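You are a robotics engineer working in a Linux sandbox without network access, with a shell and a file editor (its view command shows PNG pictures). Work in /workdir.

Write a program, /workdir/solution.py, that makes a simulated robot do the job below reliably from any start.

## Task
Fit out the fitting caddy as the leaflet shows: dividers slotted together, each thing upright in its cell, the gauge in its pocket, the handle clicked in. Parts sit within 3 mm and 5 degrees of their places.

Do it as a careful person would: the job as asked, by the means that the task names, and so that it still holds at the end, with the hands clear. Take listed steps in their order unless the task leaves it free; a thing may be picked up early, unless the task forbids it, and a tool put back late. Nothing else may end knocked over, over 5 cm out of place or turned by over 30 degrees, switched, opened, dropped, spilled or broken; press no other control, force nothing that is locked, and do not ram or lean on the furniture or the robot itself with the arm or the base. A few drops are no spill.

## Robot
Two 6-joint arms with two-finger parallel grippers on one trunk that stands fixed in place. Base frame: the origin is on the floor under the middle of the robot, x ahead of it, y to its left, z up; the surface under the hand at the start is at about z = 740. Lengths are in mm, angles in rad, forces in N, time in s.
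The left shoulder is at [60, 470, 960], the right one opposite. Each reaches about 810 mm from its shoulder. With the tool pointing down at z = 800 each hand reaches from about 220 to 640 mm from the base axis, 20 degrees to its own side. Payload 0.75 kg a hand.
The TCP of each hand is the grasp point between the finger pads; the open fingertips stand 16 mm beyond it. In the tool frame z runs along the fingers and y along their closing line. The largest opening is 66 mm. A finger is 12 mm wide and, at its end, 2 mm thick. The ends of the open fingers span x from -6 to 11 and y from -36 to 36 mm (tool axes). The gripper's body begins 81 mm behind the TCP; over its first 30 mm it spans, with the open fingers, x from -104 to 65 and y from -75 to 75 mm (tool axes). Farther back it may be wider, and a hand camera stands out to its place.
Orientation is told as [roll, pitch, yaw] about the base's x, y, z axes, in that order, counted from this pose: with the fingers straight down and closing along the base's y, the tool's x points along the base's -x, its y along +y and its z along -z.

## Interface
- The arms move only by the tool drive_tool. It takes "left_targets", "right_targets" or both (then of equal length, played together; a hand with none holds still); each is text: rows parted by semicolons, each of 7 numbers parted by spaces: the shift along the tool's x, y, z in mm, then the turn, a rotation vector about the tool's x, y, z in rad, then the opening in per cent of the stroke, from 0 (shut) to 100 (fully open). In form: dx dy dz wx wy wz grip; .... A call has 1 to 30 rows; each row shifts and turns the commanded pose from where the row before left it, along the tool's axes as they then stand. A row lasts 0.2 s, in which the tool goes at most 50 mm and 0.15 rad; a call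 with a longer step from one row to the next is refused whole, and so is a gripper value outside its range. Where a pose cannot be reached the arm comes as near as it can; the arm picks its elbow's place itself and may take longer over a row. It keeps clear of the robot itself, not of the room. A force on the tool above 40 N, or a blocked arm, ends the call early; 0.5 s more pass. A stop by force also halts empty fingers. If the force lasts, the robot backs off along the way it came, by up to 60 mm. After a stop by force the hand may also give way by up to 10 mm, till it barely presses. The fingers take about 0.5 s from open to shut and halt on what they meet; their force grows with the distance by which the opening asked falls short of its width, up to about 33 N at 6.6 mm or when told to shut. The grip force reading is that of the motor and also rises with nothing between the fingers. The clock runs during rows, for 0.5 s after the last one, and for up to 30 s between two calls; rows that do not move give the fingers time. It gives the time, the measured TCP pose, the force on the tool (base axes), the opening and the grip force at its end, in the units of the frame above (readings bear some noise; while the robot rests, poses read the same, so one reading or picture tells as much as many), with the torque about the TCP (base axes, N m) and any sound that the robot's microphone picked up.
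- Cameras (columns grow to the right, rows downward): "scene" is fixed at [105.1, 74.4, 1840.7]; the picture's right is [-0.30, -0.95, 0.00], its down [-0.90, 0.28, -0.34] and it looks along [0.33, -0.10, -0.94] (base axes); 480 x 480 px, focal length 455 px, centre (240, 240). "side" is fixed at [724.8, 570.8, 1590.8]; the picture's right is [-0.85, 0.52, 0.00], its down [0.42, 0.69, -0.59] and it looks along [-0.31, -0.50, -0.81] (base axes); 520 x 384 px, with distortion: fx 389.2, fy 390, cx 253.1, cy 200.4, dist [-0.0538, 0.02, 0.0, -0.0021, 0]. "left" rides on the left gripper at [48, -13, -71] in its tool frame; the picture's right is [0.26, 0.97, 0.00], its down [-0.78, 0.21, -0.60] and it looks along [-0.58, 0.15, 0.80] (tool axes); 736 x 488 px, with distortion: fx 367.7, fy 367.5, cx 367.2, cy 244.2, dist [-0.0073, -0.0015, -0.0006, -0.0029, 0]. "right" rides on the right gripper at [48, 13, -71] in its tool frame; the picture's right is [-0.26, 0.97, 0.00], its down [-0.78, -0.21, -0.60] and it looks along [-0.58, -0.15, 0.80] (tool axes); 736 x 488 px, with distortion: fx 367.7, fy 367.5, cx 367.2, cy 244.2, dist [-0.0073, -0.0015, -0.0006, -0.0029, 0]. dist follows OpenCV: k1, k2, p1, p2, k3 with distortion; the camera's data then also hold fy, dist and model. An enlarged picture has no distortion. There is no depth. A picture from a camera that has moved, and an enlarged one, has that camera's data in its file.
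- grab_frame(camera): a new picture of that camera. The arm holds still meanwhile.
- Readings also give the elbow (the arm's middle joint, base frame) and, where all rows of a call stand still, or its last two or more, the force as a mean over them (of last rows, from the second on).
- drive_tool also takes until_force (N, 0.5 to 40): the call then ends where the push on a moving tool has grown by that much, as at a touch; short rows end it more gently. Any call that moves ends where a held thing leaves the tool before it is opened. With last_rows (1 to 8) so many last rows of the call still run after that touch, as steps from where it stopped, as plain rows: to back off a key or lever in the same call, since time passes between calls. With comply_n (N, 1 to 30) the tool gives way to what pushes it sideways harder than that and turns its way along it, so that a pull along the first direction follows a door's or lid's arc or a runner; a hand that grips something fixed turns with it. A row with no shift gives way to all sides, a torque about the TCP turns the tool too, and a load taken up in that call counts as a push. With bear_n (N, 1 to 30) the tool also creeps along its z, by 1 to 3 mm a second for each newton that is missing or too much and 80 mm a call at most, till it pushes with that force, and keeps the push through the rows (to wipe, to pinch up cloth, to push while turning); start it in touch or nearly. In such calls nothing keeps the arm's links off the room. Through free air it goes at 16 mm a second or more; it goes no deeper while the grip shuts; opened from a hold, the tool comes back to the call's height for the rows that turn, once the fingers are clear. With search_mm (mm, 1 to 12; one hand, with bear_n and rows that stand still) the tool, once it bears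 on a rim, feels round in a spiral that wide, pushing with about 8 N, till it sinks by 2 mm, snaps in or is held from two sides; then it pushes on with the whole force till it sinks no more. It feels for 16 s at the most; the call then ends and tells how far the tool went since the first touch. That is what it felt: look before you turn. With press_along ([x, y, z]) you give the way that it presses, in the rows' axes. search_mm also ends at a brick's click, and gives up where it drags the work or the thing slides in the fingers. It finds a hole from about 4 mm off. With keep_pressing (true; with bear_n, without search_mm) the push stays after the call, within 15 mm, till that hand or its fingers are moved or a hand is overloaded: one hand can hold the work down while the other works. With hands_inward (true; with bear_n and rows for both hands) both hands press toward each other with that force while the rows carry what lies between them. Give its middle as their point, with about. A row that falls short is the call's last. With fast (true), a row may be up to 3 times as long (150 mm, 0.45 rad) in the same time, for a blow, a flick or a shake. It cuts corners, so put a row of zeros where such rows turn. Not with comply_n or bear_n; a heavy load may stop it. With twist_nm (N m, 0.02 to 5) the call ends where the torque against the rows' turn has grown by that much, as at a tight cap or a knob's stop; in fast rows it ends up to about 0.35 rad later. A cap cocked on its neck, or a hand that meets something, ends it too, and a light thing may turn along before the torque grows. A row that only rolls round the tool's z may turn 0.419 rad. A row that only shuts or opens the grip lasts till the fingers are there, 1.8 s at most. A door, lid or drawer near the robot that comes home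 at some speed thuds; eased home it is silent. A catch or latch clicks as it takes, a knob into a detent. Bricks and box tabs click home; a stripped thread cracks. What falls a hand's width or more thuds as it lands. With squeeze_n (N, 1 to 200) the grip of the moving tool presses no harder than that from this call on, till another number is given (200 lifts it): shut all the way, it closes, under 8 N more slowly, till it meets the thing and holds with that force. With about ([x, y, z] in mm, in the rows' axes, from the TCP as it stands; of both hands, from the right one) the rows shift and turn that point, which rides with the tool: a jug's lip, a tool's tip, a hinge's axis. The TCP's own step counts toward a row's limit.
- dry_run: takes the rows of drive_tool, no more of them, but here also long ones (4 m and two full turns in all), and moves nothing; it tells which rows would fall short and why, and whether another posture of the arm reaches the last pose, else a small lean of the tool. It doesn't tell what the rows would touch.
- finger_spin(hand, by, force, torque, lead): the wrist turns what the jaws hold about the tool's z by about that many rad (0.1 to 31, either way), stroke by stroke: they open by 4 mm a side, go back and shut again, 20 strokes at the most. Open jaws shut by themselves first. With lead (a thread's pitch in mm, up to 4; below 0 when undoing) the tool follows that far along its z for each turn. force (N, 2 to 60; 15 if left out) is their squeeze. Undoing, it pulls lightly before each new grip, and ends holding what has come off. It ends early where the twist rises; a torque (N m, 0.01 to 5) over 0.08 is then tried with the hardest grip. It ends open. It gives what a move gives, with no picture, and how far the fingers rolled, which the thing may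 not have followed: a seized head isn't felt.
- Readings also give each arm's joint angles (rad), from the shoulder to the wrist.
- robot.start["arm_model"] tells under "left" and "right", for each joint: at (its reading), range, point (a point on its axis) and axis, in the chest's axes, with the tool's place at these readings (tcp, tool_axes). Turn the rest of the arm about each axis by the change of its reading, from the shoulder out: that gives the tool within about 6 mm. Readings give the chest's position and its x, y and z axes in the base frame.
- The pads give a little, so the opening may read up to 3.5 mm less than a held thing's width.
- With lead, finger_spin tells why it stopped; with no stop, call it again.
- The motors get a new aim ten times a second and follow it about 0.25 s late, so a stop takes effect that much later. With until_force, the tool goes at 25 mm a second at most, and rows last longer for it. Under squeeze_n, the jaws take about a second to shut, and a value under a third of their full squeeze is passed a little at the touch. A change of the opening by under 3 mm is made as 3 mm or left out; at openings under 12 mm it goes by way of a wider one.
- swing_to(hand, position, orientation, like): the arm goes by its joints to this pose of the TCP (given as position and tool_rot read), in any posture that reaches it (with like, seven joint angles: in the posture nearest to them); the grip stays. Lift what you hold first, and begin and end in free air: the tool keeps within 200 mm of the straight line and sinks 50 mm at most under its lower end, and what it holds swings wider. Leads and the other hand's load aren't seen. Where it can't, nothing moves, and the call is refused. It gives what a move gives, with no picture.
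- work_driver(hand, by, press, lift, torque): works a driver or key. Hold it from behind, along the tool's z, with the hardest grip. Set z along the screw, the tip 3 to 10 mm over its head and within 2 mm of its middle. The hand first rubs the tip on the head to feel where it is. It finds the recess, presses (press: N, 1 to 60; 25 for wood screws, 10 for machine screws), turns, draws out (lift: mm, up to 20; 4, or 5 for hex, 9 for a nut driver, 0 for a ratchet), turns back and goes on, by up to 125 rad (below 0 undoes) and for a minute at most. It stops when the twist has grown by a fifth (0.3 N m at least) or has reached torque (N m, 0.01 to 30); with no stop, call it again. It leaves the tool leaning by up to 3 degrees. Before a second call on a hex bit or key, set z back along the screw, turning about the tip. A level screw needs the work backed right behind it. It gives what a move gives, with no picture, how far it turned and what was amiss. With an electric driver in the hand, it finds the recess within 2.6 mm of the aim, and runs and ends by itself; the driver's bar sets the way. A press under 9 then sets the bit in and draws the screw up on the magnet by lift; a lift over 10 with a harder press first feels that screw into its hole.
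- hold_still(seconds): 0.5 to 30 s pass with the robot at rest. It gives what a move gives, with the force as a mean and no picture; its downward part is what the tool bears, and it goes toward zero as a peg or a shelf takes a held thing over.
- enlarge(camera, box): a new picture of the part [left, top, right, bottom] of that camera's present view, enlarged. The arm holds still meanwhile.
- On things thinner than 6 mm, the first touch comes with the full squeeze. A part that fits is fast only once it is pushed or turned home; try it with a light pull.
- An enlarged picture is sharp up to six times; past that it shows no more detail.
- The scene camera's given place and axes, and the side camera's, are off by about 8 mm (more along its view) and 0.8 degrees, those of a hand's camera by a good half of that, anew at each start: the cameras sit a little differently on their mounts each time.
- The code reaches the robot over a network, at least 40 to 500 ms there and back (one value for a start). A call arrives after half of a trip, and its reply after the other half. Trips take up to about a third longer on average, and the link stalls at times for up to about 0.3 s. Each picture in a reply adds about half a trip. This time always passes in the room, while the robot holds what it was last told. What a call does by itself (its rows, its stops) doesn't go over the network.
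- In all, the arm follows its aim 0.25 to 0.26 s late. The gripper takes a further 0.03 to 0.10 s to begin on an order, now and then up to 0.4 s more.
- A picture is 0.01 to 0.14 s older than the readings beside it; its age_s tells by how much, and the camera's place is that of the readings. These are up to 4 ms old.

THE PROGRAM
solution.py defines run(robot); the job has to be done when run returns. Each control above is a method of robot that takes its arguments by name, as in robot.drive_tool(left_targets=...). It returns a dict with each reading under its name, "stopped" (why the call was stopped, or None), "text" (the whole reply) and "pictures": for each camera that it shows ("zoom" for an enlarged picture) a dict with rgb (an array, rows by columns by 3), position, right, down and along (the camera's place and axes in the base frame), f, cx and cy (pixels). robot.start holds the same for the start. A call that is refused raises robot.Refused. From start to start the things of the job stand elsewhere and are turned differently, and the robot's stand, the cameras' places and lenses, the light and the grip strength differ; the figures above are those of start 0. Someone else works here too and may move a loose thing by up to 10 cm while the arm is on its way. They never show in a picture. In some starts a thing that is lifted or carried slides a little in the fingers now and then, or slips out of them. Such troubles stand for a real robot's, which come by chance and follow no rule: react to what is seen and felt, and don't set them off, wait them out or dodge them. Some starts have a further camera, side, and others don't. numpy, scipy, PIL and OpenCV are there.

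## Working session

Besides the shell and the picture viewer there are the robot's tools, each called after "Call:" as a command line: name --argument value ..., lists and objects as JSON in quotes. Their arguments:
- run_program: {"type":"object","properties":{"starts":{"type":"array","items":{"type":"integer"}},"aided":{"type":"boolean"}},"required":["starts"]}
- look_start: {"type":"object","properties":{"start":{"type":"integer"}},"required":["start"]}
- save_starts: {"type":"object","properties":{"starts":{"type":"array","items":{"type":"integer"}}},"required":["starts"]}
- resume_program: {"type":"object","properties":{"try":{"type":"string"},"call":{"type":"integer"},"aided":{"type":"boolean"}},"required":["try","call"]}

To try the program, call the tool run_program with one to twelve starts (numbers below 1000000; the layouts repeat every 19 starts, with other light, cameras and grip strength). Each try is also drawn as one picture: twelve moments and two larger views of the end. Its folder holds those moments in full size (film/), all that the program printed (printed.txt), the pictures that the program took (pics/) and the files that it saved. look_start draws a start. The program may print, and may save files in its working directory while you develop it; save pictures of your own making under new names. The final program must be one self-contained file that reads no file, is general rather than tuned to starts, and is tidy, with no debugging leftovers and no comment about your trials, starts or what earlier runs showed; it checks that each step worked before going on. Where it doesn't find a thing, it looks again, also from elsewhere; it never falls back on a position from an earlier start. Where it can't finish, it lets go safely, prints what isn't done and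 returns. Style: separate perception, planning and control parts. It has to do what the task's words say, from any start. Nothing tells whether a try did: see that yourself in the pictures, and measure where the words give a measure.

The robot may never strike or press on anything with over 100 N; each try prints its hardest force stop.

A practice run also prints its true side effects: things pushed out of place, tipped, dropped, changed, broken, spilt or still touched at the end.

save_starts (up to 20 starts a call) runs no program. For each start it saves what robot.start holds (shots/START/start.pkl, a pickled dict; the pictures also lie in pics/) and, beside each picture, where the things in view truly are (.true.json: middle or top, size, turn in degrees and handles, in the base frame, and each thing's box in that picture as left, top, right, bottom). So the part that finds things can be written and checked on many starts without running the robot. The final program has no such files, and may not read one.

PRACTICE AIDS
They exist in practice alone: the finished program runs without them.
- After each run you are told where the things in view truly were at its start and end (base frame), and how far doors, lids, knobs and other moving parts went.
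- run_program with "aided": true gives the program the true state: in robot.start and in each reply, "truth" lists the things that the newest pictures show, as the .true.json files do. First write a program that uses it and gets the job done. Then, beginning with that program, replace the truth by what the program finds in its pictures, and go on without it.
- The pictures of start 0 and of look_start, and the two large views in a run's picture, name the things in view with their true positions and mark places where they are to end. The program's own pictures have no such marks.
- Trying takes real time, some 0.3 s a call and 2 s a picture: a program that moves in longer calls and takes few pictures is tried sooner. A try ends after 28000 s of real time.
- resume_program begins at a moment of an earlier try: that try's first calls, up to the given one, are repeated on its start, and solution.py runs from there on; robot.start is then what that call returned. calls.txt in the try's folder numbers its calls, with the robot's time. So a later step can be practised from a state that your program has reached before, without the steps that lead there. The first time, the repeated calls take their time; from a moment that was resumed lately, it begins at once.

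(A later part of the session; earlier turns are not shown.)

```bash
cd /workdir; ls; wc -l lib/*.py
```

```text
lib
pics
runs
shots
solution.py
start0
tmp
   90 lib/base.py
   50 lib/dev.py
  126 lib/find.py
  267 lib/fit.py
  119 lib/geom.py
  136 lib/parts.py
  154 lib/solids.py
  942 total
```

```bash
cd /workdir; cat lib/geom.py lib/solids.py lib/parts.py
```

```text
import itertools

import cv2
import numpy as np
from scipy.spatial import ConvexHull
from scipy.spatial.transform import Rotation

# ======================================================================================
# Geometry. Lengths are in mm, angles in rad, poses are 4 x 4 matrices.
# ======================================================================================

DEG = np.pi / 180
X, Y, Z = np.eye(3)
DOWN = np.diag([-1.0, 1.0, -1.0])       # the tool's axes at roll = pitch = yaw = 0
TABLE = 740.0
norm = np.linalg.norm


def unit(v):
    v = np.asarray(v, float)
    return v / np.maximum(norm(v, axis=-1, keepdims=True), 1e-12)


def turn(rotvec):
    return cv2.Rodrigues(np.array(rotvec, float).reshape(3, 1))[0]


def rotvec(R):
    return Rotation.from_matrix(R).as_rotvec()


def pose(R=np.eye(3), p=(0, 0, 0)):
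    T = np.eye(4)
    T[:3, :3], T[:3, 3] = R, p
    return T


def shift(x, y, z):
    return pose(p=(x, y, z))


def upright(x, y, z, yaw=0.0):
    return pose(turn(Z * yaw), (x, y, z))


def inv(T):
    return pose(T[:3, :3].T, -T[:3, :3].T @ T[:3, 3])


def apply(T, points):
    return np.asarray(points, float) @ T[:3, :3].T + T[:3, 3]


def nudged(T, twist):
    """T shifted by twist[:3] and turned about its own origin by twist[3:], in base axes."""
    return pose(turn(twist[3:]) @ T[:3, :3], T[:3, 3] + twist[:3])


def twist_between(A, B):
    """The twist for which nudged(A, twist) is B."""
    return np.r_[B[:3, 3] - A[:3, 3], rotvec(B[:3, :3] @ A[:3, :3].T)]


def nearest_rotation(M):
    U, _, V = np.linalg.svd(M)
    return U @ V


def yaw_of(T):
    return np.arctan2(T[1, 0], T[0, 0])


def tilt_of(T):
    return np.arccos(np.clip(T[2, 2], -1, 1))


def wrap(angle, period=2 * np.pi):
    return (angle + period / 2) % period - period / 2


def cross_matrix(v):
    return np.cross(np.eye(3), v)


def spread(mm, deg, axes=np.eye(3), lever=(0, 0, 0)):
    """Twists (columns) that span one standard deviation of a pose: shifts along `axes` and
    turns about them, through a point that lies `lever` from the pose's origin."""
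    S = np.zeros((6, 6))
    S[:3, :3] = axes * mm
    S[3:, 3:] = axes * np.multiply(deg, DEG)
    S[:3, 3:] = cross_matrix(lever) @ S[3:, 3:]
    return S


class Frame:
    """A pose T that may ride on another frame."""

    def __init__(self, T=np.eye(4), parent=None):
        self.parent = parent
        self.T = T

    @property
    def T(self):
        return self.parent.T @ self.local if self.parent else self.local

    @T.setter
    def T(self, T):
        self.local = inv(self.parent.T) @ T if self.parent else T

    @property
    def p(self):
        return self.T[:3, 3]

    def ride(self, parent):
        T, self.parent = self.T, parent
        self.T = T

    def chain(self):
        return [self] + (self.parent.chain() if self.parent else [])
from geom import *

# ======================================================================================
# Solids: what parts are made of, for casting rays and for drawing their edges.
# ======================================================================================


class Block:
    """The convex hull of some points."""

    def __init__(self, points, material, drawn=True):
        self.points, self.material = np.array(points, float), material
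        self.planes = np.unique(ConvexHull(self.points).equations.round(7), axis=0)
        on = (abs(self.points @ self.planes[:, :3].T + self.planes[:, 3]) < 1e-4).astype(int)
        self.edges = self.points[np.argwhere(np.triu(on @ on.T >= 2, 1) & drawn)]
        self.centre = (self.points.min(0) + self.points.max(0)) / 2
        self.radius = norm(self.points - self.centre, axis=1).max()

    def hit(self, eye, rays):
        slope = rays @ self.planes[:, :3].T
        slope[abs(slope) < 1e-12] = 1e-12
        t = -(self.planes[:, :3] @ eye + self.planes[:, 3]) / slope
        entry = np.where(slope < 0, t, -np.inf)
        near, far = entry.max(1), np.where(slope > 0, t, np.inf).min(1)
        depth = np.where((near < far) & (far > 0), np.maximum(near, 0), np.inf)
        return depth, self.planes[entry.argmax(1), :3]

    def segments(self, eye):
        return self.edges

    def distance(self, points):
        return (points @ self.planes[:, :3].T + self.planes[:, 3]).max(1)


class Round:
    """A cylinder or the frustum of a cone, from point a to point b."""

    def __init__(self, a, b, radius_a, radius_b, material, rims=(0, 1), drawn=True):
        self.a, self.b = np.array(a, float), np.array(b, float)
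        self.radii, self.material = (radius_a, radius_b), material
        self.length, self.axis = norm(self.b - self.a), unit(self.b - self.a)
        self.taper = (radius_b - radius_a) / self.length
        self.centre, self.radius = (self.a + self.b) / 2, np.hypot(self.length / 2, max(self.radii))
        self.rims, self.drawn = rims if drawn else (), drawn

    def hit(self, eye, rays):
        eye = eye - self.a
        h0, dh = eye @ self.axis, rays @ self.axis
        dh[abs(dh) < 1e-12] = 1e-12
        p0, dp = eye - h0 * self.axis, rays - dh[:, None] * self.axis
        r0, dr = self.radii[0] + self.taper * h0, self.taper * dh
        a, b, c = (dp * dp).sum(1) - dr * dr + 1e-12, dp @ p0 - r0 * dr, p0 @ p0 - r0 * r0
        square = b * b - a * c
        t = (-b - np.sqrt(np.maximum(square, 0))) / a
        depth = np.where((square > 0) & (t > 0) & (abs(h0 + t * dh - self.length / 2) < self.length / 2), t, np.inf)
        normal = unit(unit(p0 + t[:, None] * dp) - self.taper * self.axis)
        if not 0 <= h0 <= self.length:
            end = int(h0 > 0)
            t = (end * self.length - h0) / dh
            on_cap = (t > 0) & (norm(p0 + t[:, None] * dp, axis=1) < self.radii[end])
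            depth[on_cap], normal[on_cap] = t[on_cap], self.axis * (2 * end - 1)
        return depth, normal

    def segments(self, eye):
        """Short tangents of the rims, and the two lines of the outline as seen from the eye."""
        height = (eye - self.a) @ self.axis
        aside = eye - self.a - height * self.axis
        u = unit(aside)
        v = np.cross(self.axis, u)
        found = [np.zeros((0, 2, 3))]
        for end in self.rims:
            r = self.radii[end]
            count = int(np.clip(2.5 * r, 12, 44))
            angle = (np.arange(count)[:, None] + 0.5) * 2 * np.pi / count
            middle = (self.a, self.b)[end] + r * (np.cos(angle) * u + np.sin(angle) * v)
            half = r * np.pi / count * (np.cos(angle) * v - np.sin(angle) * u)
            found.append(np.stack([middle - half, middle + half], 1))
        cosine = (self.radii[0] + self.taper * height) / max(norm(aside), 1e-9)
        if self.drawn and abs(cosine) < 1:
            for sine in (np.sqrt(1 - cosine ** 2), -np.sqrt(1 - cosine ** 2)):
                out = cosine * u + sine * v
                found.append([[self.a + self.radii[0] * out, self.b + self.radii[1] * out]])
        return np.concatenate(found)

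    def distance(self, points):
        height = (points - self.a) @ self.axis
        radial = norm(points - self.a - height[:, None] * self.axis, axis=1)
        radial -= self.radii[0] + self.taper * np.clip(height, 0, self.length)
        axial = abs(height - self.length / 2) - self.length / 2
        return np.where((radial > 0) & (axial > 0), np.hypot(radial, axial), np.maximum(radial, axial))


def box(xs, ys, zs, material, drawn=True):
    return Block(list(itertools.product(xs, ys, zs)), material, drawn)


def prism(outline, axis, span, material):
    """A convex outline drawn out along the axis with the given index."""
    return Block([np.insert(np.array(p, float), axis, s) for p in outline for s in span], material)


def lathe(profile, material, x=0.0, y=0.0):
    """An upright solid of revolution from a list of (radius, height)."""
    return [Round((x, y, h0), (x, y, h1), r0, r1, material, rims=(0, 1) if i == 0 else (1,))
            for i, ((r0, h0), (r1, h1)) in enumerate(zip(profile, profile[1:]))]


def disc(radius, height, material, x=0.0, y=0.0):
    """A round mark on a level face."""
    return Round((x, y, height - 0.05), (x, y, height), radius, radius, material, rims=(1,))


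class Body(Frame):
    """A list of solids at a pose."""

    def __init__(self, name, solids, T=np.eye(4), parent=None):
        super().__init__(T, parent)
        self.name = name
        self.set_solids(solids)

    def set_solids(self, solids):
        self.solids = solids
        self.centres = np.array([s.centre for s in solids])
        self.radii = np.array([s.radius for s in solids])
        self.centre = (self.centres.min(0) + self.centres.max(0)) / 2
        self.radius = (norm(self.centres - self.centre, axis=1) + self.radii).max()

    def distance(self, points):
        """Signed distances of points (base frame) from the body; a lower bound beyond corners."""
        local = apply(inv(self.T), points)
        return np.min([s.distance(local) for s in self.solids], axis=0)


def cast(bodies, eye, rays):
    """For unit rays from the eye: depth, normal, material and body index of the first hit."""
    count = len(rays)
    depth, normal = np.full(count, np.inf), np.tile(Z, (count, 1))
    material, owner = np.full(count, 'table', object), np.full(count, -1)
    for index, body in enumerate(bodies):
        R, origin = body.T[:3, :3], apply(inv(body.T), eye)
        local, to_centre = rays @ R, body.centre - origin
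        near = np.flatnonzero(to_centre @ to_centre - np.maximum(local @ to_centre, 0) ** 2 < body.radius ** 2)
        if not len(near):
            continue
        offsets = body.centres - origin
        passing = (offsets ** 2).sum(1) - (local[near] @ offsets.T) ** 2 < body.radii ** 2
        for k in np.flatnonzero(passing.any(0)):
            rows = near[passing[:, k]]
            t, n = body.solids[k].hit(origin, local[rows])
            closer = t < depth[rows]
            rows = rows[closer]
            depth[rows], normal[rows] = t[closer], n[closer] @ R.T
            material[rows], owner[rows] = body.solids[k].material, index
    return depth, normal, material, owner
from solids import *

# ======================================================================================
# The kit: colours and shapes of its parts, and where the leaflet puts them.
# Each part's frame lies in the middle of its foot, with x along its length.
# ======================================================================================

COLOURS = dict(table=(140, 150, 165), robot=(45, 45, 48), finger=(48, 48, 52), walnut=(100, 76, 63),
               felt=(62, 95, 80), brass=(150, 120, 42), hole=(55, 36, 12), maple=(201, 184, 148),
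               oak=(158, 122, 82), gauge=(76, 125, 198), beige=(197, 178, 147), black=(55, 54, 55),
               blue=(60, 80, 158), grey=(146, 153, 174), white=(210, 216, 212), red=(174, 60, 66),
               purple=(102, 72, 155), orange=(214, 124, 50), green=(72, 122, 88), pink=(223, 148, 186),
               yellow=(230, 201, 70), teal=(58, 143, 163), brown=(114, 90, 74), print=(150, 160, 155))

FLOOR, RIM = 6.0, 36.0                  # heights of the caddy's floor and walls
LONG_SLOTS, SHORT_SLOTS = (-26, 26), (-52, 0, 52)
SOCKET = 124.0                          # half the span of the handle's legs
BAR = 99.0                              # from the ends of the legs to the bar's axis


def comb(half_length, ys, low, high, cuts):
    """Corners of the teeth that remain of a strip along x between notches with chamfered mouths."""
    neck = high - np.copysign(2.7, high - low)
    teeth = []
    for a, b in zip((None, *cuts), (*cuts, None)):
        outline = []
        for cut, side in ((a, 1), (b, -1)):
            if cut is None:
                outline += [(-side * half_length, low), (-side * half_length, high)]
            else:
                outline += [(cut + side * 2.55, low), (cut + side * 2.55, neck), (cut + side * 3.6, high)]
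        teeth.append(np.array([(x, y, z) for x, z in outline for y in ys]))
    return teeth


def divider_solids(half_length, cuts, back, notch, mouth):
    return [box((-half_length, half_length), (-2, 2), (back, notch), 'maple')] + [
        Block(tooth, 'maple') for tooth in comb(half_length, (-2, 2), notch, mouth, cuts)]


def caddy_solids():
    solids = [box((-106, 106), (-80, 80), (0, FLOOR), 'felt', drawn=False)]
    for s in (-1, 1):
        solids += [box((-114, 114), (s * 80, s * 88), (0, RIM), 'walnut'),
                   box((s * 106, s * 114), (-80, 80), (0, RIM), 'walnut'),
                   box((s * 75.8, s * 79.5), (-95.4, -90.8), (5, 34), 'brass'),
                   *lathe([(10, 5), (10, RIM)], 'brass', s * SOCKET), disc(4.5, RIM + 0.02, 'hole', s * SOCKET)]
        solids += [Block(t, 'walnut') for t in comb(106, (s * 76, s * 80), FLOOR, RIM, SHORT_SLOTS)]
        solids += [Block(t[:, [1, 0, 2]], 'walnut') for t in comb(76, (s * 102, s * 106), FLOOR, RIM, LONG_SLOTS)]
    return solids + [box((-79.5, 79.5), ys, (5, 34), 'brass') for ys in ((-98, -95.4), (-90.8, -88))]


def handle_solids():
    solids = [Round((-40, 0, BAR), (40, 0, BAR), 10.2, 10.2, 'walnut', rims=())]
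    bend = [(SOCKET - 17.5 + 17.5 * np.cos(a), BAR - 17.5 + 17.5 * np.sin(a)) for a in np.linspace(0, np.pi / 2, 4)]
    path = [(SOCKET, 0), *bend, (49.7, BAR)]
    for s in (-1, 1):
        solids += [Round((s * a[0], 0, a[1]), (s * b[0], 0, b[1]), 3.67, 3.67, 'brass', rims=() if a[1] else (0,))
                   for a, b in zip(path, path[1:])]
        solids.append(Round((s * 40, 0, BAR), (s * 49.7, 0, BAR), 10.2, 7.7, 'walnut', rims=(1,)))
    return solids


def reel_solids(colour):
    return (lathe([(17, 0), (17, 4.2)], 'beige') + lathe([(15.5, 4.2), (15.5, 50.8)], colour)
            + lathe([(17, 50.8), (17, 55)], 'beige')
            + [disc(14.8, 55.02, colour), disc(4.6, 55.04, 'beige'), disc(3.2, 55.06, 'hole')])


def printing(radius, height):
    """The patch of a lid that bears lettering, and so has no one colour."""
    return Round((0, 0, height), (0, 0, height + 0.1), radius, radius, 'print', drawn=False)


def pot_solids(colour, lid_radius, height):
    return (lathe([(18, 0), (18, height - 9)], colour) + lathe([(lid_radius, height - 9), (lid_radius, height)], colour)
            + [disc(16.2, height + 0.02, 'white'), disc(15, height + 0.04, colour), printing(8, height)])


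def finger_solids(gap, material='finger'):
    """In the tool's frame: each finger's blade, and the carriage behind it."""
    blade = [(-1.1, 0, 15.9), (8.8, 0, 15.9), (-1.1, 1.4, 15.9), (8.8, 1.4, 15.9),
             (-22, 5.5, -45), (20.4, 6.7, -45), (-14, 27.6, -45), (21.2, 27.6, -45)]
    carriage = [(-22, 5.5, -45), (25, 6, -45), (-14, 28, -45), (25, 28, -45), (30, 7, -54), (30, 34, -54),
                (-34, 7, -81), (34, 7, -81), (-30, 42, -81), (34, 42, -81)]
    solids = []
    for side in (-1, 1):
        solids += [Block([(x, side * (y + gap / 2), z) for x, y, z in corners], kind, drawn=False)
                   for corners, kind in ((blade, material), (carriage, 'robot'))]
        solids[-2].edges = solids[-2].points[[[0, 1], [0, 4], [1, 5], [3, 7]]]
    return solids


class Part(Body):
    """A body with its size, the turn after which it looks the same (0: round), and its place
    in the caddy's frame."""

    def __init__(self, name, solids, size, period, place=None):
        super().__init__(name, solids)
        self.length, self.width, self.height = size
        self.period, self.place = period, place


class Kit:
    """All parts; `steps` lists the loose ones in the leaflet's order."""

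    def __init__(self):
        self.caddy = Part('caddy', caddy_solids(), (268, 196, RIM), 2 * np.pi)
        self.rack = Part('rack', [box((-45, 45), (-130, 130), (0, 13.6), 'oak')], (211, 260, 34), 2 * np.pi)
        bosses = [solid for s in (-1, 1) for solid in lathe([(8.9, 5), (8.9, 22)], 'oak', s * SOCKET)]
        self.stand = Part('stand', [box((-135, 135), (-25, 25), (0, 5), 'oak'), *bosses], (270, 50, 5), np.pi)
        longs = [Part(f'long divider {i + 1}', divider_solids(105.5, SHORT_SLOTS, 0, 13.7, 28), (211, 4, 28), np.pi,
                      shift(0, y, FLOOR)) for i, y in enumerate(LONG_SLOTS)]
        shorts = [Part(f'short divider {i + 1}', divider_solids(79.5, LONG_SLOTS, 28, 14.3, 0), (159, 4, 28), np.pi,
                       upright(x, 0, FLOOR, np.pi / 2)) for i, x in enumerate(SHORT_SLOTS)]
        self.gauge = Part('gauge', [box((-75, 75), (-1.5, 1.5), (0, 32), 'gauge')], (150, 3, 32), np.pi, shift(0, -93, 7))
        self.handle = Part('handle', handle_solids(), (255, 20, BAR + 10), np.pi, shift(0, 0, 10))
        reels = [(f'{colour} reel', reel_solids(colour), 34, 55) for colour in 'black blue grey white red purple'.split()]
        others = [
            ('needle case', lathe([(16.3, 0), (16.3, 34)], 'orange') + lathe([(17.5, 34), (17.5, 49.3), (4, 57)], 'orange'), 35, 57),
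            ('button pot', pot_solids('green', 19, 48), 38, 48),
            ('pincushion', lathe([(19.3, 0), (19.3, 23)], 'walnut')
             + lathe([(19.3, 23), (17.7, 33), (14.1, 40.8), (4, 45.5)], 'pink'), 38.6, 45),
            ('yellow pot', lathe([(18.8, 0), (18.8, 39), (16.4, 44)], 'yellow'), 37.6, 44),
            ('chalk box', [box((-18.7, 18.7), (-18.7, 18.7), (0, 47.5), 'teal'), printing(13, 47.5)], 37.4, 47.5),
            ('pin pot', pot_solids('brown', 18.6, 44), 37.2, 44)]
        cells = [shift(x, y, FLOOR) for y in (52, 0, -52) for x in (-78, -26, 26, 78)]
        self.things = [Part(name, solids, (width, width, height), np.pi / 2 * (name == 'chalk box'), cell)
                       for (name, solids, width, height), cell in zip(reels + others, cells)]
        self.dividers = longs + shorts
        self.plates = [self.gauge, shorts[0], longs[0], shorts[1], shorts[2], longs[1]]
        for slot, plate in enumerate(self.plates):
            plate.parent, plate.local = self.rack, shift(0, 42 * slot - 105, 6)
        self.handle.parent, self.handle.local = self.stand, shift(0, 0, 5)
        self.steps = self.dividers + self.things + [self.gauge, self.handle]
        self.parts = [self.caddy, self.rack, self.stand] + self.steps
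```

```bash
cd /workdir; cat lib/fit.py lib/find.py
```

```text
from parts import *

# ======================================================================================
# Perception 1: cameras, and fitting the parts' edges to pictures.
# ======================================================================================


def features(rgb):
    """Log brightness and two log colour ratios: their steps don't depend on exposure or cast."""
    logs = np.log(np.asarray(rgb, np.float32) + 14)
    return logs @ np.array([[0.3, 1, 0], [0.5, -1, 1], [0.2, 0, -1]], np.float32)


TABLE_LOOK = features(COLOURS['table'])


def looks(materials, normals, glare=0.0):
    """The features expected of these faces: the light comes from above, and may glare."""
    up = np.maximum(normals[:, 2:], 0)
    rgb = np.reshape([COLOURS[m] for m in materials], (-1, 3))
    return features(rgb + glare * up * (240 - rgb)) + 0.35 * (up - 1) * X


def camera_pose(picture):
    axes = np.array([picture['right'], picture['down'], picture['along']], float).T
    return pose(nearest_rotation(axes), picture['position'])


class View(Frame):
    """A picture with its lens; it rides on the camera's frame (axes: right, down, along)."""

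    def __init__(self, picture, camera=None):
        super().__init__(camera.T if camera else camera_pose(picture), camera)
        self.rgb = np.ascontiguousarray(picture['rgb'], np.uint8)
        self.size = np.array(self.rgb.shape[1::-1])
        self.focal = np.array([picture['f'], picture.get('fy', picture['f'])])
        self.middle = np.array([picture['cx'], picture['cy']]) - 0.5
        self.dist = np.array(picture.get('dist', np.zeros(5)), float)
        self.image = features(cv2.GaussianBlur(self.rgb.astype(np.float32), (0, 0), 0.7))
        self.hidden = np.zeros(self.rgb.shape[:2], np.uint8)    # where the robot is in the way
        self.added = None

    def project(self, points):
        local = apply(inv(self.T), points)
        x, y = (np.clip(local[..., i] / np.maximum(local[..., 2], 1e-3), -2.5, 2.5) for i in (0, 1))
        k1, k2, p1, p2, k3 = self.dist
        r = x * x + y * y
        gain = 1 + r * (k1 + r * (k2 + r * k3))
        bent = np.stack([x * gain + 2 * p1 * x * y + p2 * (r + 2 * x * x),
                         y * gain + 2 * p2 * x * y + p1 * (r + 2 * y * y)], -1)
        return bent * self.focal + self.middle

    def rays(self, pixels):
        flat = (np.reshape(pixels, (-1, 1, 2)) - self.middle) / self.focal
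        if self.dist.any():
            flat = cv2.undistortPoints(flat, np.eye(3), self.dist)
        return unit(np.c_[flat[:, 0], np.ones(len(flat))]) @ self.T[:3, :3].T

    def at_height(self, pixels, height):
        rays = self.rays(pixels)
        return self.p + rays * (height - self.p[2]) / np.minimum(rays[:, 2:], -1e-3)

    def shows(self, pixels, margin=3):
        inside = ((pixels > margin) & (pixels < self.size - 1 - margin)).all(-1)
        x, y = (np.clip(pixels[..., i], 0, self.size[i] - 1).astype(int) for i in (0, 1))
        return inside & (self.hidden[y, x] == 0)

    def tint(self):
        """What light and exposure add to the features, judged by the table top."""
        if self.added is None:
            pixels = np.stack(np.meshgrid(*(np.arange(4, n - 4, 9) for n in self.size)), -1).reshape(-1, 2)
            x, y, _ = self.at_height(pixels, TABLE).T
            excess = self.image[pixels[:, 1], pixels[:, 0]] - TABLE_LOOK
            likely = self.shows(pixels) & (norm(excess[:, 1:], axis=1) < 0.22) & (excess[:, 0] > -0.9)
            weight = likely * np.where((abs(x - 450) < 200) & (abs(y) < 600), 1, 0.05) + 1e-6
            self.added = np.quantile(excess, 0.5, axis=0, weights=weight, method='inverted_cdf')
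        return self.added

    def hide(self, bodies, margin):
        """Mask what these bodies cover, and `margin` pixels around it."""
        cell = 6
        cols, rows = (np.arange(cell / 2, n + cell / 2, cell) for n in self.size)
        rays = self.rays(np.stack(np.meshgrid(cols, rows), -1))
        covered = np.isfinite(cast(bodies, self.p, rays)[0]).reshape(len(rows), -1).astype(np.uint8)
        covered = covered.repeat(cell, 0).repeat(cell, 1)[:self.size[1], :self.size[0]]
        self.hidden |= cv2.dilate(covered, np.ones((2 * int(margin) + 1,) * 2, np.uint8))


class Edges:
    """Points on the edges of a body that a view should show, with the colour step expected
    across each; `bodies` are all that may hide it or lie behind it."""

    def __init__(self, view, body, bodies, spacing=7.0):
        self.view, self.body = view, body
        eye = apply(inv(body.T), view.p)
        ends = apply(body.T, np.concatenate([s.segments(eye) for s in body.solids]))
        along = ends[:, 1] - ends[:, 0]
        lengths = norm(np.diff(view.project(ends), axis=1)[:, 0], axis=1)
        counts = np.clip(np.round(lengths / spacing), lengths > 0.7, 120).astype(int)
        line = np.repeat(np.arange(len(ends)), counts)
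        part = (np.arange(len(line)) - (np.cumsum(counts) - counts)[line] + 0.5) / counts[line]
        points = ends[line, 0] + along[line] * part[:, None]
        pixels, distance = view.project(points), norm(points - view.p, axis=1)
        keep = np.flatnonzero(view.shows(pixels) & ((points - view.p) @ view.T[:3, 2] > 15))
        keep = keep[cast(bodies, view.p, unit(points[keep] - view.p))[0] > distance[keep] - 0.3]
        self.count = len(keep)
        if not self.count:
            return
        line, points, pixels = line[keep], points[keep], pixels[keep]
        normal = unit(view.project(points + 0.1 * unit(along[line])) - pixels) @ [[0, 1], [-1, 0]]
        (d0, n0, m0, _), (d1, n1, m1, _) = (cast(bodies, view.p, view.rays(pixels + side * normal))
                                            for side in (-1.3, 1.3))
        gap = abs(np.minimum(d0, 1e4) - np.minimum(d1, 1e4))
        plain = m0 == m1
        use = (~plain | ((n0 * n1).sum(1) < 0.6) | (gap > 12)) & (m0 != 'robot') & (m1 != 'robot')
        self.count = use.sum()
        self.line, self.part = line[use], part[keep][use]
        self.local = apply(inv(body.T), points[use])
        self.pixels, self.normal, self.plain = pixels[use], normal[use], plain[use]
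        self.sides = m0[use], m1[use]
        self.step = looks(m1[use], n1[use]) - looks(m0[use], n0[use])
        self.weight = np.where(self.plain, 0.4, 1.0) * np.minimum(1, 1.5 * lengths / counts.clip(1) / spacing)[self.line]

    def offsets(self):
        """How far each point has moved along its normal since it was laid out, in pixels."""
        return ((self.view.project(apply(self.body.T, self.local)) - self.pixels) * self.normal).sum(1)

    def slopes(self, frame):
        """Pixels along the normal per twist of a frame that carries the view or the body."""
        sign = (frame in self.body.chain()) - (frame in self.view.chain())
        points = apply(self.body.T, self.local)
        moved = self.view.project(points + 0.05 * np.eye(3)[:, None]) - self.view.project(points)
        g = (moved * self.normal).sum(2).T / 0.05 * sign
        return np.c_[g, np.cross(points - frame.p, g)]

    def search(self, reach):
        """Find the likeliest few edges in the picture along each normal, within `reach` pixels."""
        places = np.arange(-int(reach) - 3, int(reach) + 4, dtype=float)
        grid = self.pixels[:, None] + places[:, None] * self.normal[:, None]
        tangent = (self.normal @ [[0, 1], [-1, 0]])[:, None]
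        profile = sum(cv2.remap(self.view.image, (grid + k * tangent).astype(np.float32), None, cv2.INTER_LINEAR,
                                borderMode=cv2.BORDER_REPLICATE) for k in (-1.6, 0, 1.6)) / 3
        sharp = norm((profile[:, 2:] - profile[:, :-2]) * [1, 0.6, 0.6], axis=2)
        before, here, after = sharp[:, 1:-3], sharp[:, 2:-2], sharp[:, 3:-1]
        step = (profile[:, 6:] + profile[:, 5:-1] - profile[:, 1:-5] - profile[:, :-6]) / 2
        expected = self.step[:, None]
        slack = np.c_[0.45 + 0.4 * abs(self.step[:, :1]), 0.12 + 0.4 * norm(self.step[:, 1:], axis=1)[:, None] * [1, 1]]
        likeness = np.exp(-0.5 * (((step - 0.85 * expected) / slack[:, None]) ** 2).sum(2))
        alike = (step * expected * [1, 3, 3]).sum(2) >= -0.02
        merit = here ** 2 / (here ** 2 + 0.05 ** 2) * (0.1 + 0.9 * likeness) * np.where(alike, 1, 0.4)
        merit *= (here >= before) & (here > after) & self.view.shows(grid[:, 3:-3])
        fine = places[3:-3] + 0.5 * (after - before) / np.maximum(2 * here - before - after, 1e-6)
        best = np.argsort(-merit, axis=1)[:, :2 + int(reach) // 8]
        self.found, self.merit = np.take_along_axis(fine, best, 1), np.take_along_axis(merit, best, 1)

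    def match(self, offsets, blur):
        """For offsets (..., points): the misfit to the best edge nearby, and how good that is."""
        misfit = self.found - offsets[..., None]
        merit = self.merit * np.exp(-0.5 * (misfit / blur) ** 2)
        best = merit.argmax(-1)[..., None]
        return np.take_along_axis(misfit, best, -1)[..., 0], np.take_along_axis(merit, best, -1)[..., 0] * self.weight

    def score(self, offsets, blur):
        """Summed merit for each row of offsets, by table."""
        cell = blur / 3
        half = int((abs(self.found[self.merit > 0]).max(initial=1) + 3 * blur) / cell)
        table = self.match(np.arange(-half, half + 1)[:, None] * cell + np.zeros(self.count), blur)[1]
        return table[np.clip(offsets / cell + half + 0.5, 0, 2 * half).astype(int), np.arange(self.count)].sum(1)


class Fit:
    """Moves the `free` views and bodies ({frame: spread}) until the edges of the `targets`
    lie on those in the views."""

    STIFFNESS = 0.35        # what one well matched edge point counts against the prior

    def __init__(self, views, targets, bodies, free):
        self.views, self.targets, self.bodies, self.free = views, targets, bodies, free
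        self.prior = {frame: (frame.T, frame.local @ inv(frame.T)) for frame in free}
        bounds = np.cumsum([0] + [S.shape[1] for S in free.values()])
        self.columns = {frame: slice(a, b) for frame, a, b in zip(free, bounds, bounds[1:])}
        self.state = np.zeros(bounds[-1])
        self.information = np.eye(bounds[-1])
        self.edges = []

    def lay_out(self, spacing):
        edges = (Edges(view, body, self.bodies, spacing) for view in self.views for body in self.targets)
        self.edges = [e for e in edges if e.count > 2]

    def slopes(self, edges):
        J = np.zeros((edges.count, len(self.state)))
        for frame in edges.view.chain() + edges.body.chain():
            if frame in self.free:
                J[:, self.columns[frame]] = edges.slopes(frame) @ self.free[frame]
        return J

    def adopt(self, state):
        self.state = state
        for frame, S in self.free.items():
            T, to_parent = self.prior[frame]
            frame.local = to_parent @ nudged(T, S @ state[self.columns[frame]])

    def explore(self, width=1.0):
        """Search widely: a population of poses is narrowed down on ever sharper edges."""
        self.lay_out(11.0)
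        if not self.edges:
            return self
        slopes = [self.slopes(e) for e in self.edges]
        for e, J in zip(self.edges, slopes):
            e.search(min(3 * width * np.percentile(norm(J, axis=1), 90) + 4, 110))
        J = np.vstack(slopes)
        gram, eye = J.T @ J / len(J), np.eye(J.shape[1])
        random = np.random.default_rng(0)
        crowd = np.vstack([0 * self.state, 1.3 * width * random.normal(size=(2500, len(eye)))])
        blur = max(width * np.sqrt(np.trace(gram)) / 3, 1.5)
        while True:
            crowd = self.climb(self.best(crowd, slopes, blur, 30, gram), slopes, blur)
            if blur <= 1.5:
                break
            jitter = np.linalg.cholesky(np.linalg.inv(eye / width ** 2 * 2 + gram / blur ** 2 * 2))
            crowd = np.vstack([crowd, crowd.repeat(30, 0) + random.normal(size=(30 * len(crowd), len(eye))) @ jitter.T])
            blur = max(blur / 2, 1.5)
        self.adopt(self.state + self.best(crowd, slopes, blur, 1, gram)[0])
        return self

    def best(self, crowd, slopes, blur, count, gram):
        """The highest scoring poses that differ from one another in the picture."""
        score = sum(e.score(crowd @ J.T, blur) for e, J in zip(self.edges, slopes))
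        score = self.STIFFNESS * score - 0.5 * ((crowd + self.state) ** 2).sum(1)
        crowd, chosen = crowd[np.argsort(-score)], []
        while len(crowd) and len(chosen) < count:
            chosen.append(crowd[0])
            apart = crowd - crowd[0]
            crowd = crowd[((apart @ gram) * apart).sum(1) > (0.7 * blur) ** 2]
        return np.array(chosen)

    def climb(self, crowd, slopes, blur, rounds=4):
        J = np.vstack(slopes)
        for _ in range(rounds):
            misfit, merit = np.concatenate([e.match(crowd @ S.T, blur) for e, S in zip(self.edges, slopes)], 2)
            weighted = J.T * (merit * self.STIFFNESS / blur ** 2)[:, None]
            information = weighted @ J + np.eye(J.shape[1])
            pull = weighted @ misfit[..., None] - (crowd + self.state)[..., None]
            crowd = crowd + np.linalg.solve(information, pull)[..., 0]
        self.information = information[0]
        return crowd

    def refine(self, blurs=(2.0, 1.1)):
        for blur in blurs:
            self.lay_out(7.0)
            if not self.edges:
                break
            for e in self.edges:
                e.search(3 * blur + 2)
            self.adopt(self.state + self.climb(0 * self.state[None], [self.slopes(e) for e in self.edges], blur, 6)[0])
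        return self

    def support(self, body=None, view=None):
        """Of the edges that should show: the share that was found, and their weight."""
        chosen = [e for e in self.edges if body in (None, e.body) and view in (None, e.view)]
        total = sum(e.weight.sum() for e in chosen)
        return sum(e.match(e.offsets(), 1.3)[1].sum() for e in chosen) / max(total, 1e-6), total

    def doubt(self, frame):
        """Covariance of the frame's twist."""
        S, columns = self.free[frame], self.columns[frame]
        return S @ np.linalg.inv(self.information)[columns, columns] @ S.T
from fit import *

# ======================================================================================
# Perception 2: finding a part anywhere on the table.
# ======================================================================================

AREA = np.array([[190.0, -680.0], [900.0, 660.0]])      # where the table may be
FLAT = [0, 1, 5]                                        # the twists of a thing that stays on it


def colour_match(view, bodies, scene):
    """How well the colours on the bodies' visible faces agree with the picture (0 to 1), and
    the share of their faces that is in sight."""
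    centres = np.concatenate([apply(b.T, b.centres) for b in bodies])
    reach = np.concatenate([b.radii for b in bodies]) * view.focal[0] / norm(centres - view.p, axis=1)
    pixels = view.project(centres)
    low, high = (pixels - reach[:, None]).min(0), (pixels + reach[:, None]).max(0)
    grid = low + np.random.default_rng(0).random((900 if bodies[0].radius < 60 else 4000, 2)) * (high - low)
    rays = view.rays(grid)
    depth, normal, material, _ = cast(bodies, view.p, rays)
    on = np.flatnonzero(np.isfinite(depth) & (material != 'print'))
    seen = on[view.shows(grid[on], 0) & (cast(scene, view.p, rays[on])[0] > depth[on] - 0.5)]
    if len(seen) < 12:
        return 0.0, 0.0
    found = view.image[grid[seen, 1].astype(int), grid[seen, 0].astype(int)] - view.tint()
    matches = []
    for glare in (0, 0.15, 0.35):
        expected = looks(material[seen], normal[seen], glare)
        error, vivid = found - expected, norm(expected[:, 1:] - TABLE_LOOK[1:], axis=1)
        misfit = (error[:, 0] / (0.55 - 0.3 * normal[seen, 2].clip(0))) ** 2 + (norm(error[:, 1:], axis=1) / (0.09 + 0.25 * vivid)) ** 2
        matches.append(np.exp(-0.5 * misfit).mean() * (1 - glare / 2))
    return max(matches), len(seen) / len(on)


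def top_view(views, height, cell, known=()):
    """The views' features on a level grid (rows along x, columns along y); later views win."""
    coarse = (np.arange(a + 3.5 * cell, b, 8 * cell) for a, b in AREA.T)
    grid = np.stack(np.meshgrid(*coarse, [height], indexing='ij'), -1)[:, :, 0]
    plan = np.zeros((8 * grid.shape[0], 8 * grid.shape[1], 3), np.float32) + TABLE_LOOK
    for view in views:
        pixels = np.where((grid - view.p) @ view.T[:3, 2:3] > 20, view.project(grid), -1e5)
        pixels = cv2.resize(pixels.astype(np.float32), None, fx=8, fy=8)
        seen = cv2.remap(1 - view.hidden, pixels, None, cv2.INTER_NEAREST)[..., None] > 0
        np.copyto(plan, cv2.remap(view.image - view.tint(), pixels, None, cv2.INTER_LINEAR, borderMode=cv2.BORDER_REPLICATE), where=seen)
    for body in known:
        corners = apply(body.T, np.concatenate([s.segments(1e4 * X)[:, 0] for s in body.solids]))
        outline = views[0].at_height(views[0].project(corners), height)[:, :2]
        hull = cv2.convexHull(((outline - AREA[0]) / cell)[:, ::-1].round().astype(np.int32))
        cv2.fillConvexPoly(plan, hull, TABLE_LOOK.tolist())
    return plan


def candidates(bodies, views, known, rest, count):
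    """Poses for bodies[0] (the others ride on it) where the table looks most like it from above.
    `rest` is its pose when it rests at the origin."""
    root, kept = bodies[0], bodies[0].local
    root.T = rest
    half = max(norm(apply(b.T, b.centre)[:2]) + b.radius for b in bodies) + 8
    cell = 1.3 if half < 70 else 4.0
    span = cell * np.arange(-int(half / cell), int(half / cell) + 1)
    eye = 1e5 * Z
    rays = unit(np.stack(np.meshgrid(span, span, [0], indexing='ij'), -1).reshape(-1, 3) - eye)
    depth, normal, material, _ = cast(bodies, eye, rays)
    root.local = kept
    solid = np.isfinite(depth)
    height = np.median(eye[2] + (depth * rays[:, 2])[solid])
    pattern = looks(material, normal).astype(np.float32).reshape(len(span), -1, 3)
    pattern = np.log(cv2.GaussianBlur(np.exp(2 * pattern), (0, 0), 0.8)) / 2
    plan = top_view(views, TABLE + height, cell, known)
    mask = cv2.dilate(solid.reshape(len(span), -1).astype(np.float32), cv2.getStructuringElement(cv2.MORPH_ELLIPSE, (7, 7)))
    period = root.period if tilt_of(rest) < 0.1 else 2 * np.pi
    yaws = np.arange(0, max(period, 0.01), min(4.5 * cell / half, 0.3))
    scores = 0
    for share, detail in ((0.4, False), (0.6, True)) if half < 70 else ((1.0, False),):
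        a, b = ((layer - (cv2.GaussianBlur(layer, (0, 0), 2.2) if detail else TABLE_LOOK)) * np.float32([1, 2, 2])
                for layer in (plan, pattern))
        a = np.pad(a, [[len(span) // 2] * 2] * 2 + [[0, 0]])
        energy, layers = (a * a).sum(2), []
        for yaw in yaws:
            spin = cv2.getRotationMatrix2D((len(span) // 2,) * 2, yaw / DEG, 1)
            turned, within = (cv2.warpAffine(c, spin, mask.shape) for c in (b * mask[..., None], mask))
            layers.append(2 * cv2.matchTemplate(a, turned, cv2.TM_CCORR)
                          / (cv2.matchTemplate(energy, within, cv2.TM_CCORR) + (turned ** 2).sum()))
        scores += share * np.array(layers)
    best, which = np.max(scores, 0), np.argmax(scores, 0)
    found = []
    for _ in range(count):
        i, j = np.unravel_index(best.argmax(), best.shape)
        found.append((best[i, j], upright(*(AREA[0] + cell * np.array([i, j])), TABLE, yaws[which[i, j]]) @ rest))
        cv2.circle(best, (int(j), int(i)), int(0.6 * half / cell), -1, -1)
    return found


def sharpest(views, point, count=1):
    """The views that show the point largest and well inside their frames."""
    def worth(view):
        pixel, scale = view.project(point), view.focal[0] / norm(point - view.p)
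        return scale * view.shows(pixel) * np.clip(np.minimum(pixel, view.size - pixel).min() / (40 * scale), 0, 1) ** 2
    return sorted(views, key=worth, reverse=True)[:count]


def credit(fit, bodies):
    """How sure it is (0 to 1) that the fitted bodies are where they now stand."""
    support = np.array([fit.support(body) for body in bodies])
    colour, sight = np.array([colour_match(view, bodies, fit.bodies) for view in fit.views]).T
    if support[:, 1].sum() < 8 or sight.max() < 0.2:
        return 0.0
    return np.sqrt(np.average(support[:, 0], weights=support[:, 1]) * np.average(colour, weights=sight))


def search(bodies, views, known, rests=(np.eye(4),), count=5):
    """Put bodies[0] where it fits the views best, and tell the credit of that."""
    root, trials = bodies[0], [(0.0, bodies[0].T)]
    for rest in rests:
        starts = [T for score, T in candidates(bodies, views, known, rest, count) if score > 0.3]
        if root.period > np.pi:
            starts = [T @ upright(0, 0, 0, half_turn) for T in starts[:2] for half_turn in (0, np.pi)]
        for T in starts:
            root.T = T
            chosen = sharpest(views, apply(T, root.centre), 1 + (root.radius > 60))
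            freedom = spread(4 + root.radius / 30, 8 if root.radius < 60 else 2.5)[:, FLAT]
            fit = Fit(chosen, bodies, bodies + known, {root: freedom}).explore().refine()
            trials.append((credit(fit, bodies), root.T))
    best, root.T = max(trials, key=lambda trial: trial[0])
    search.trials = sorted([t[0] for t in trials])[::-1]
    return best
```

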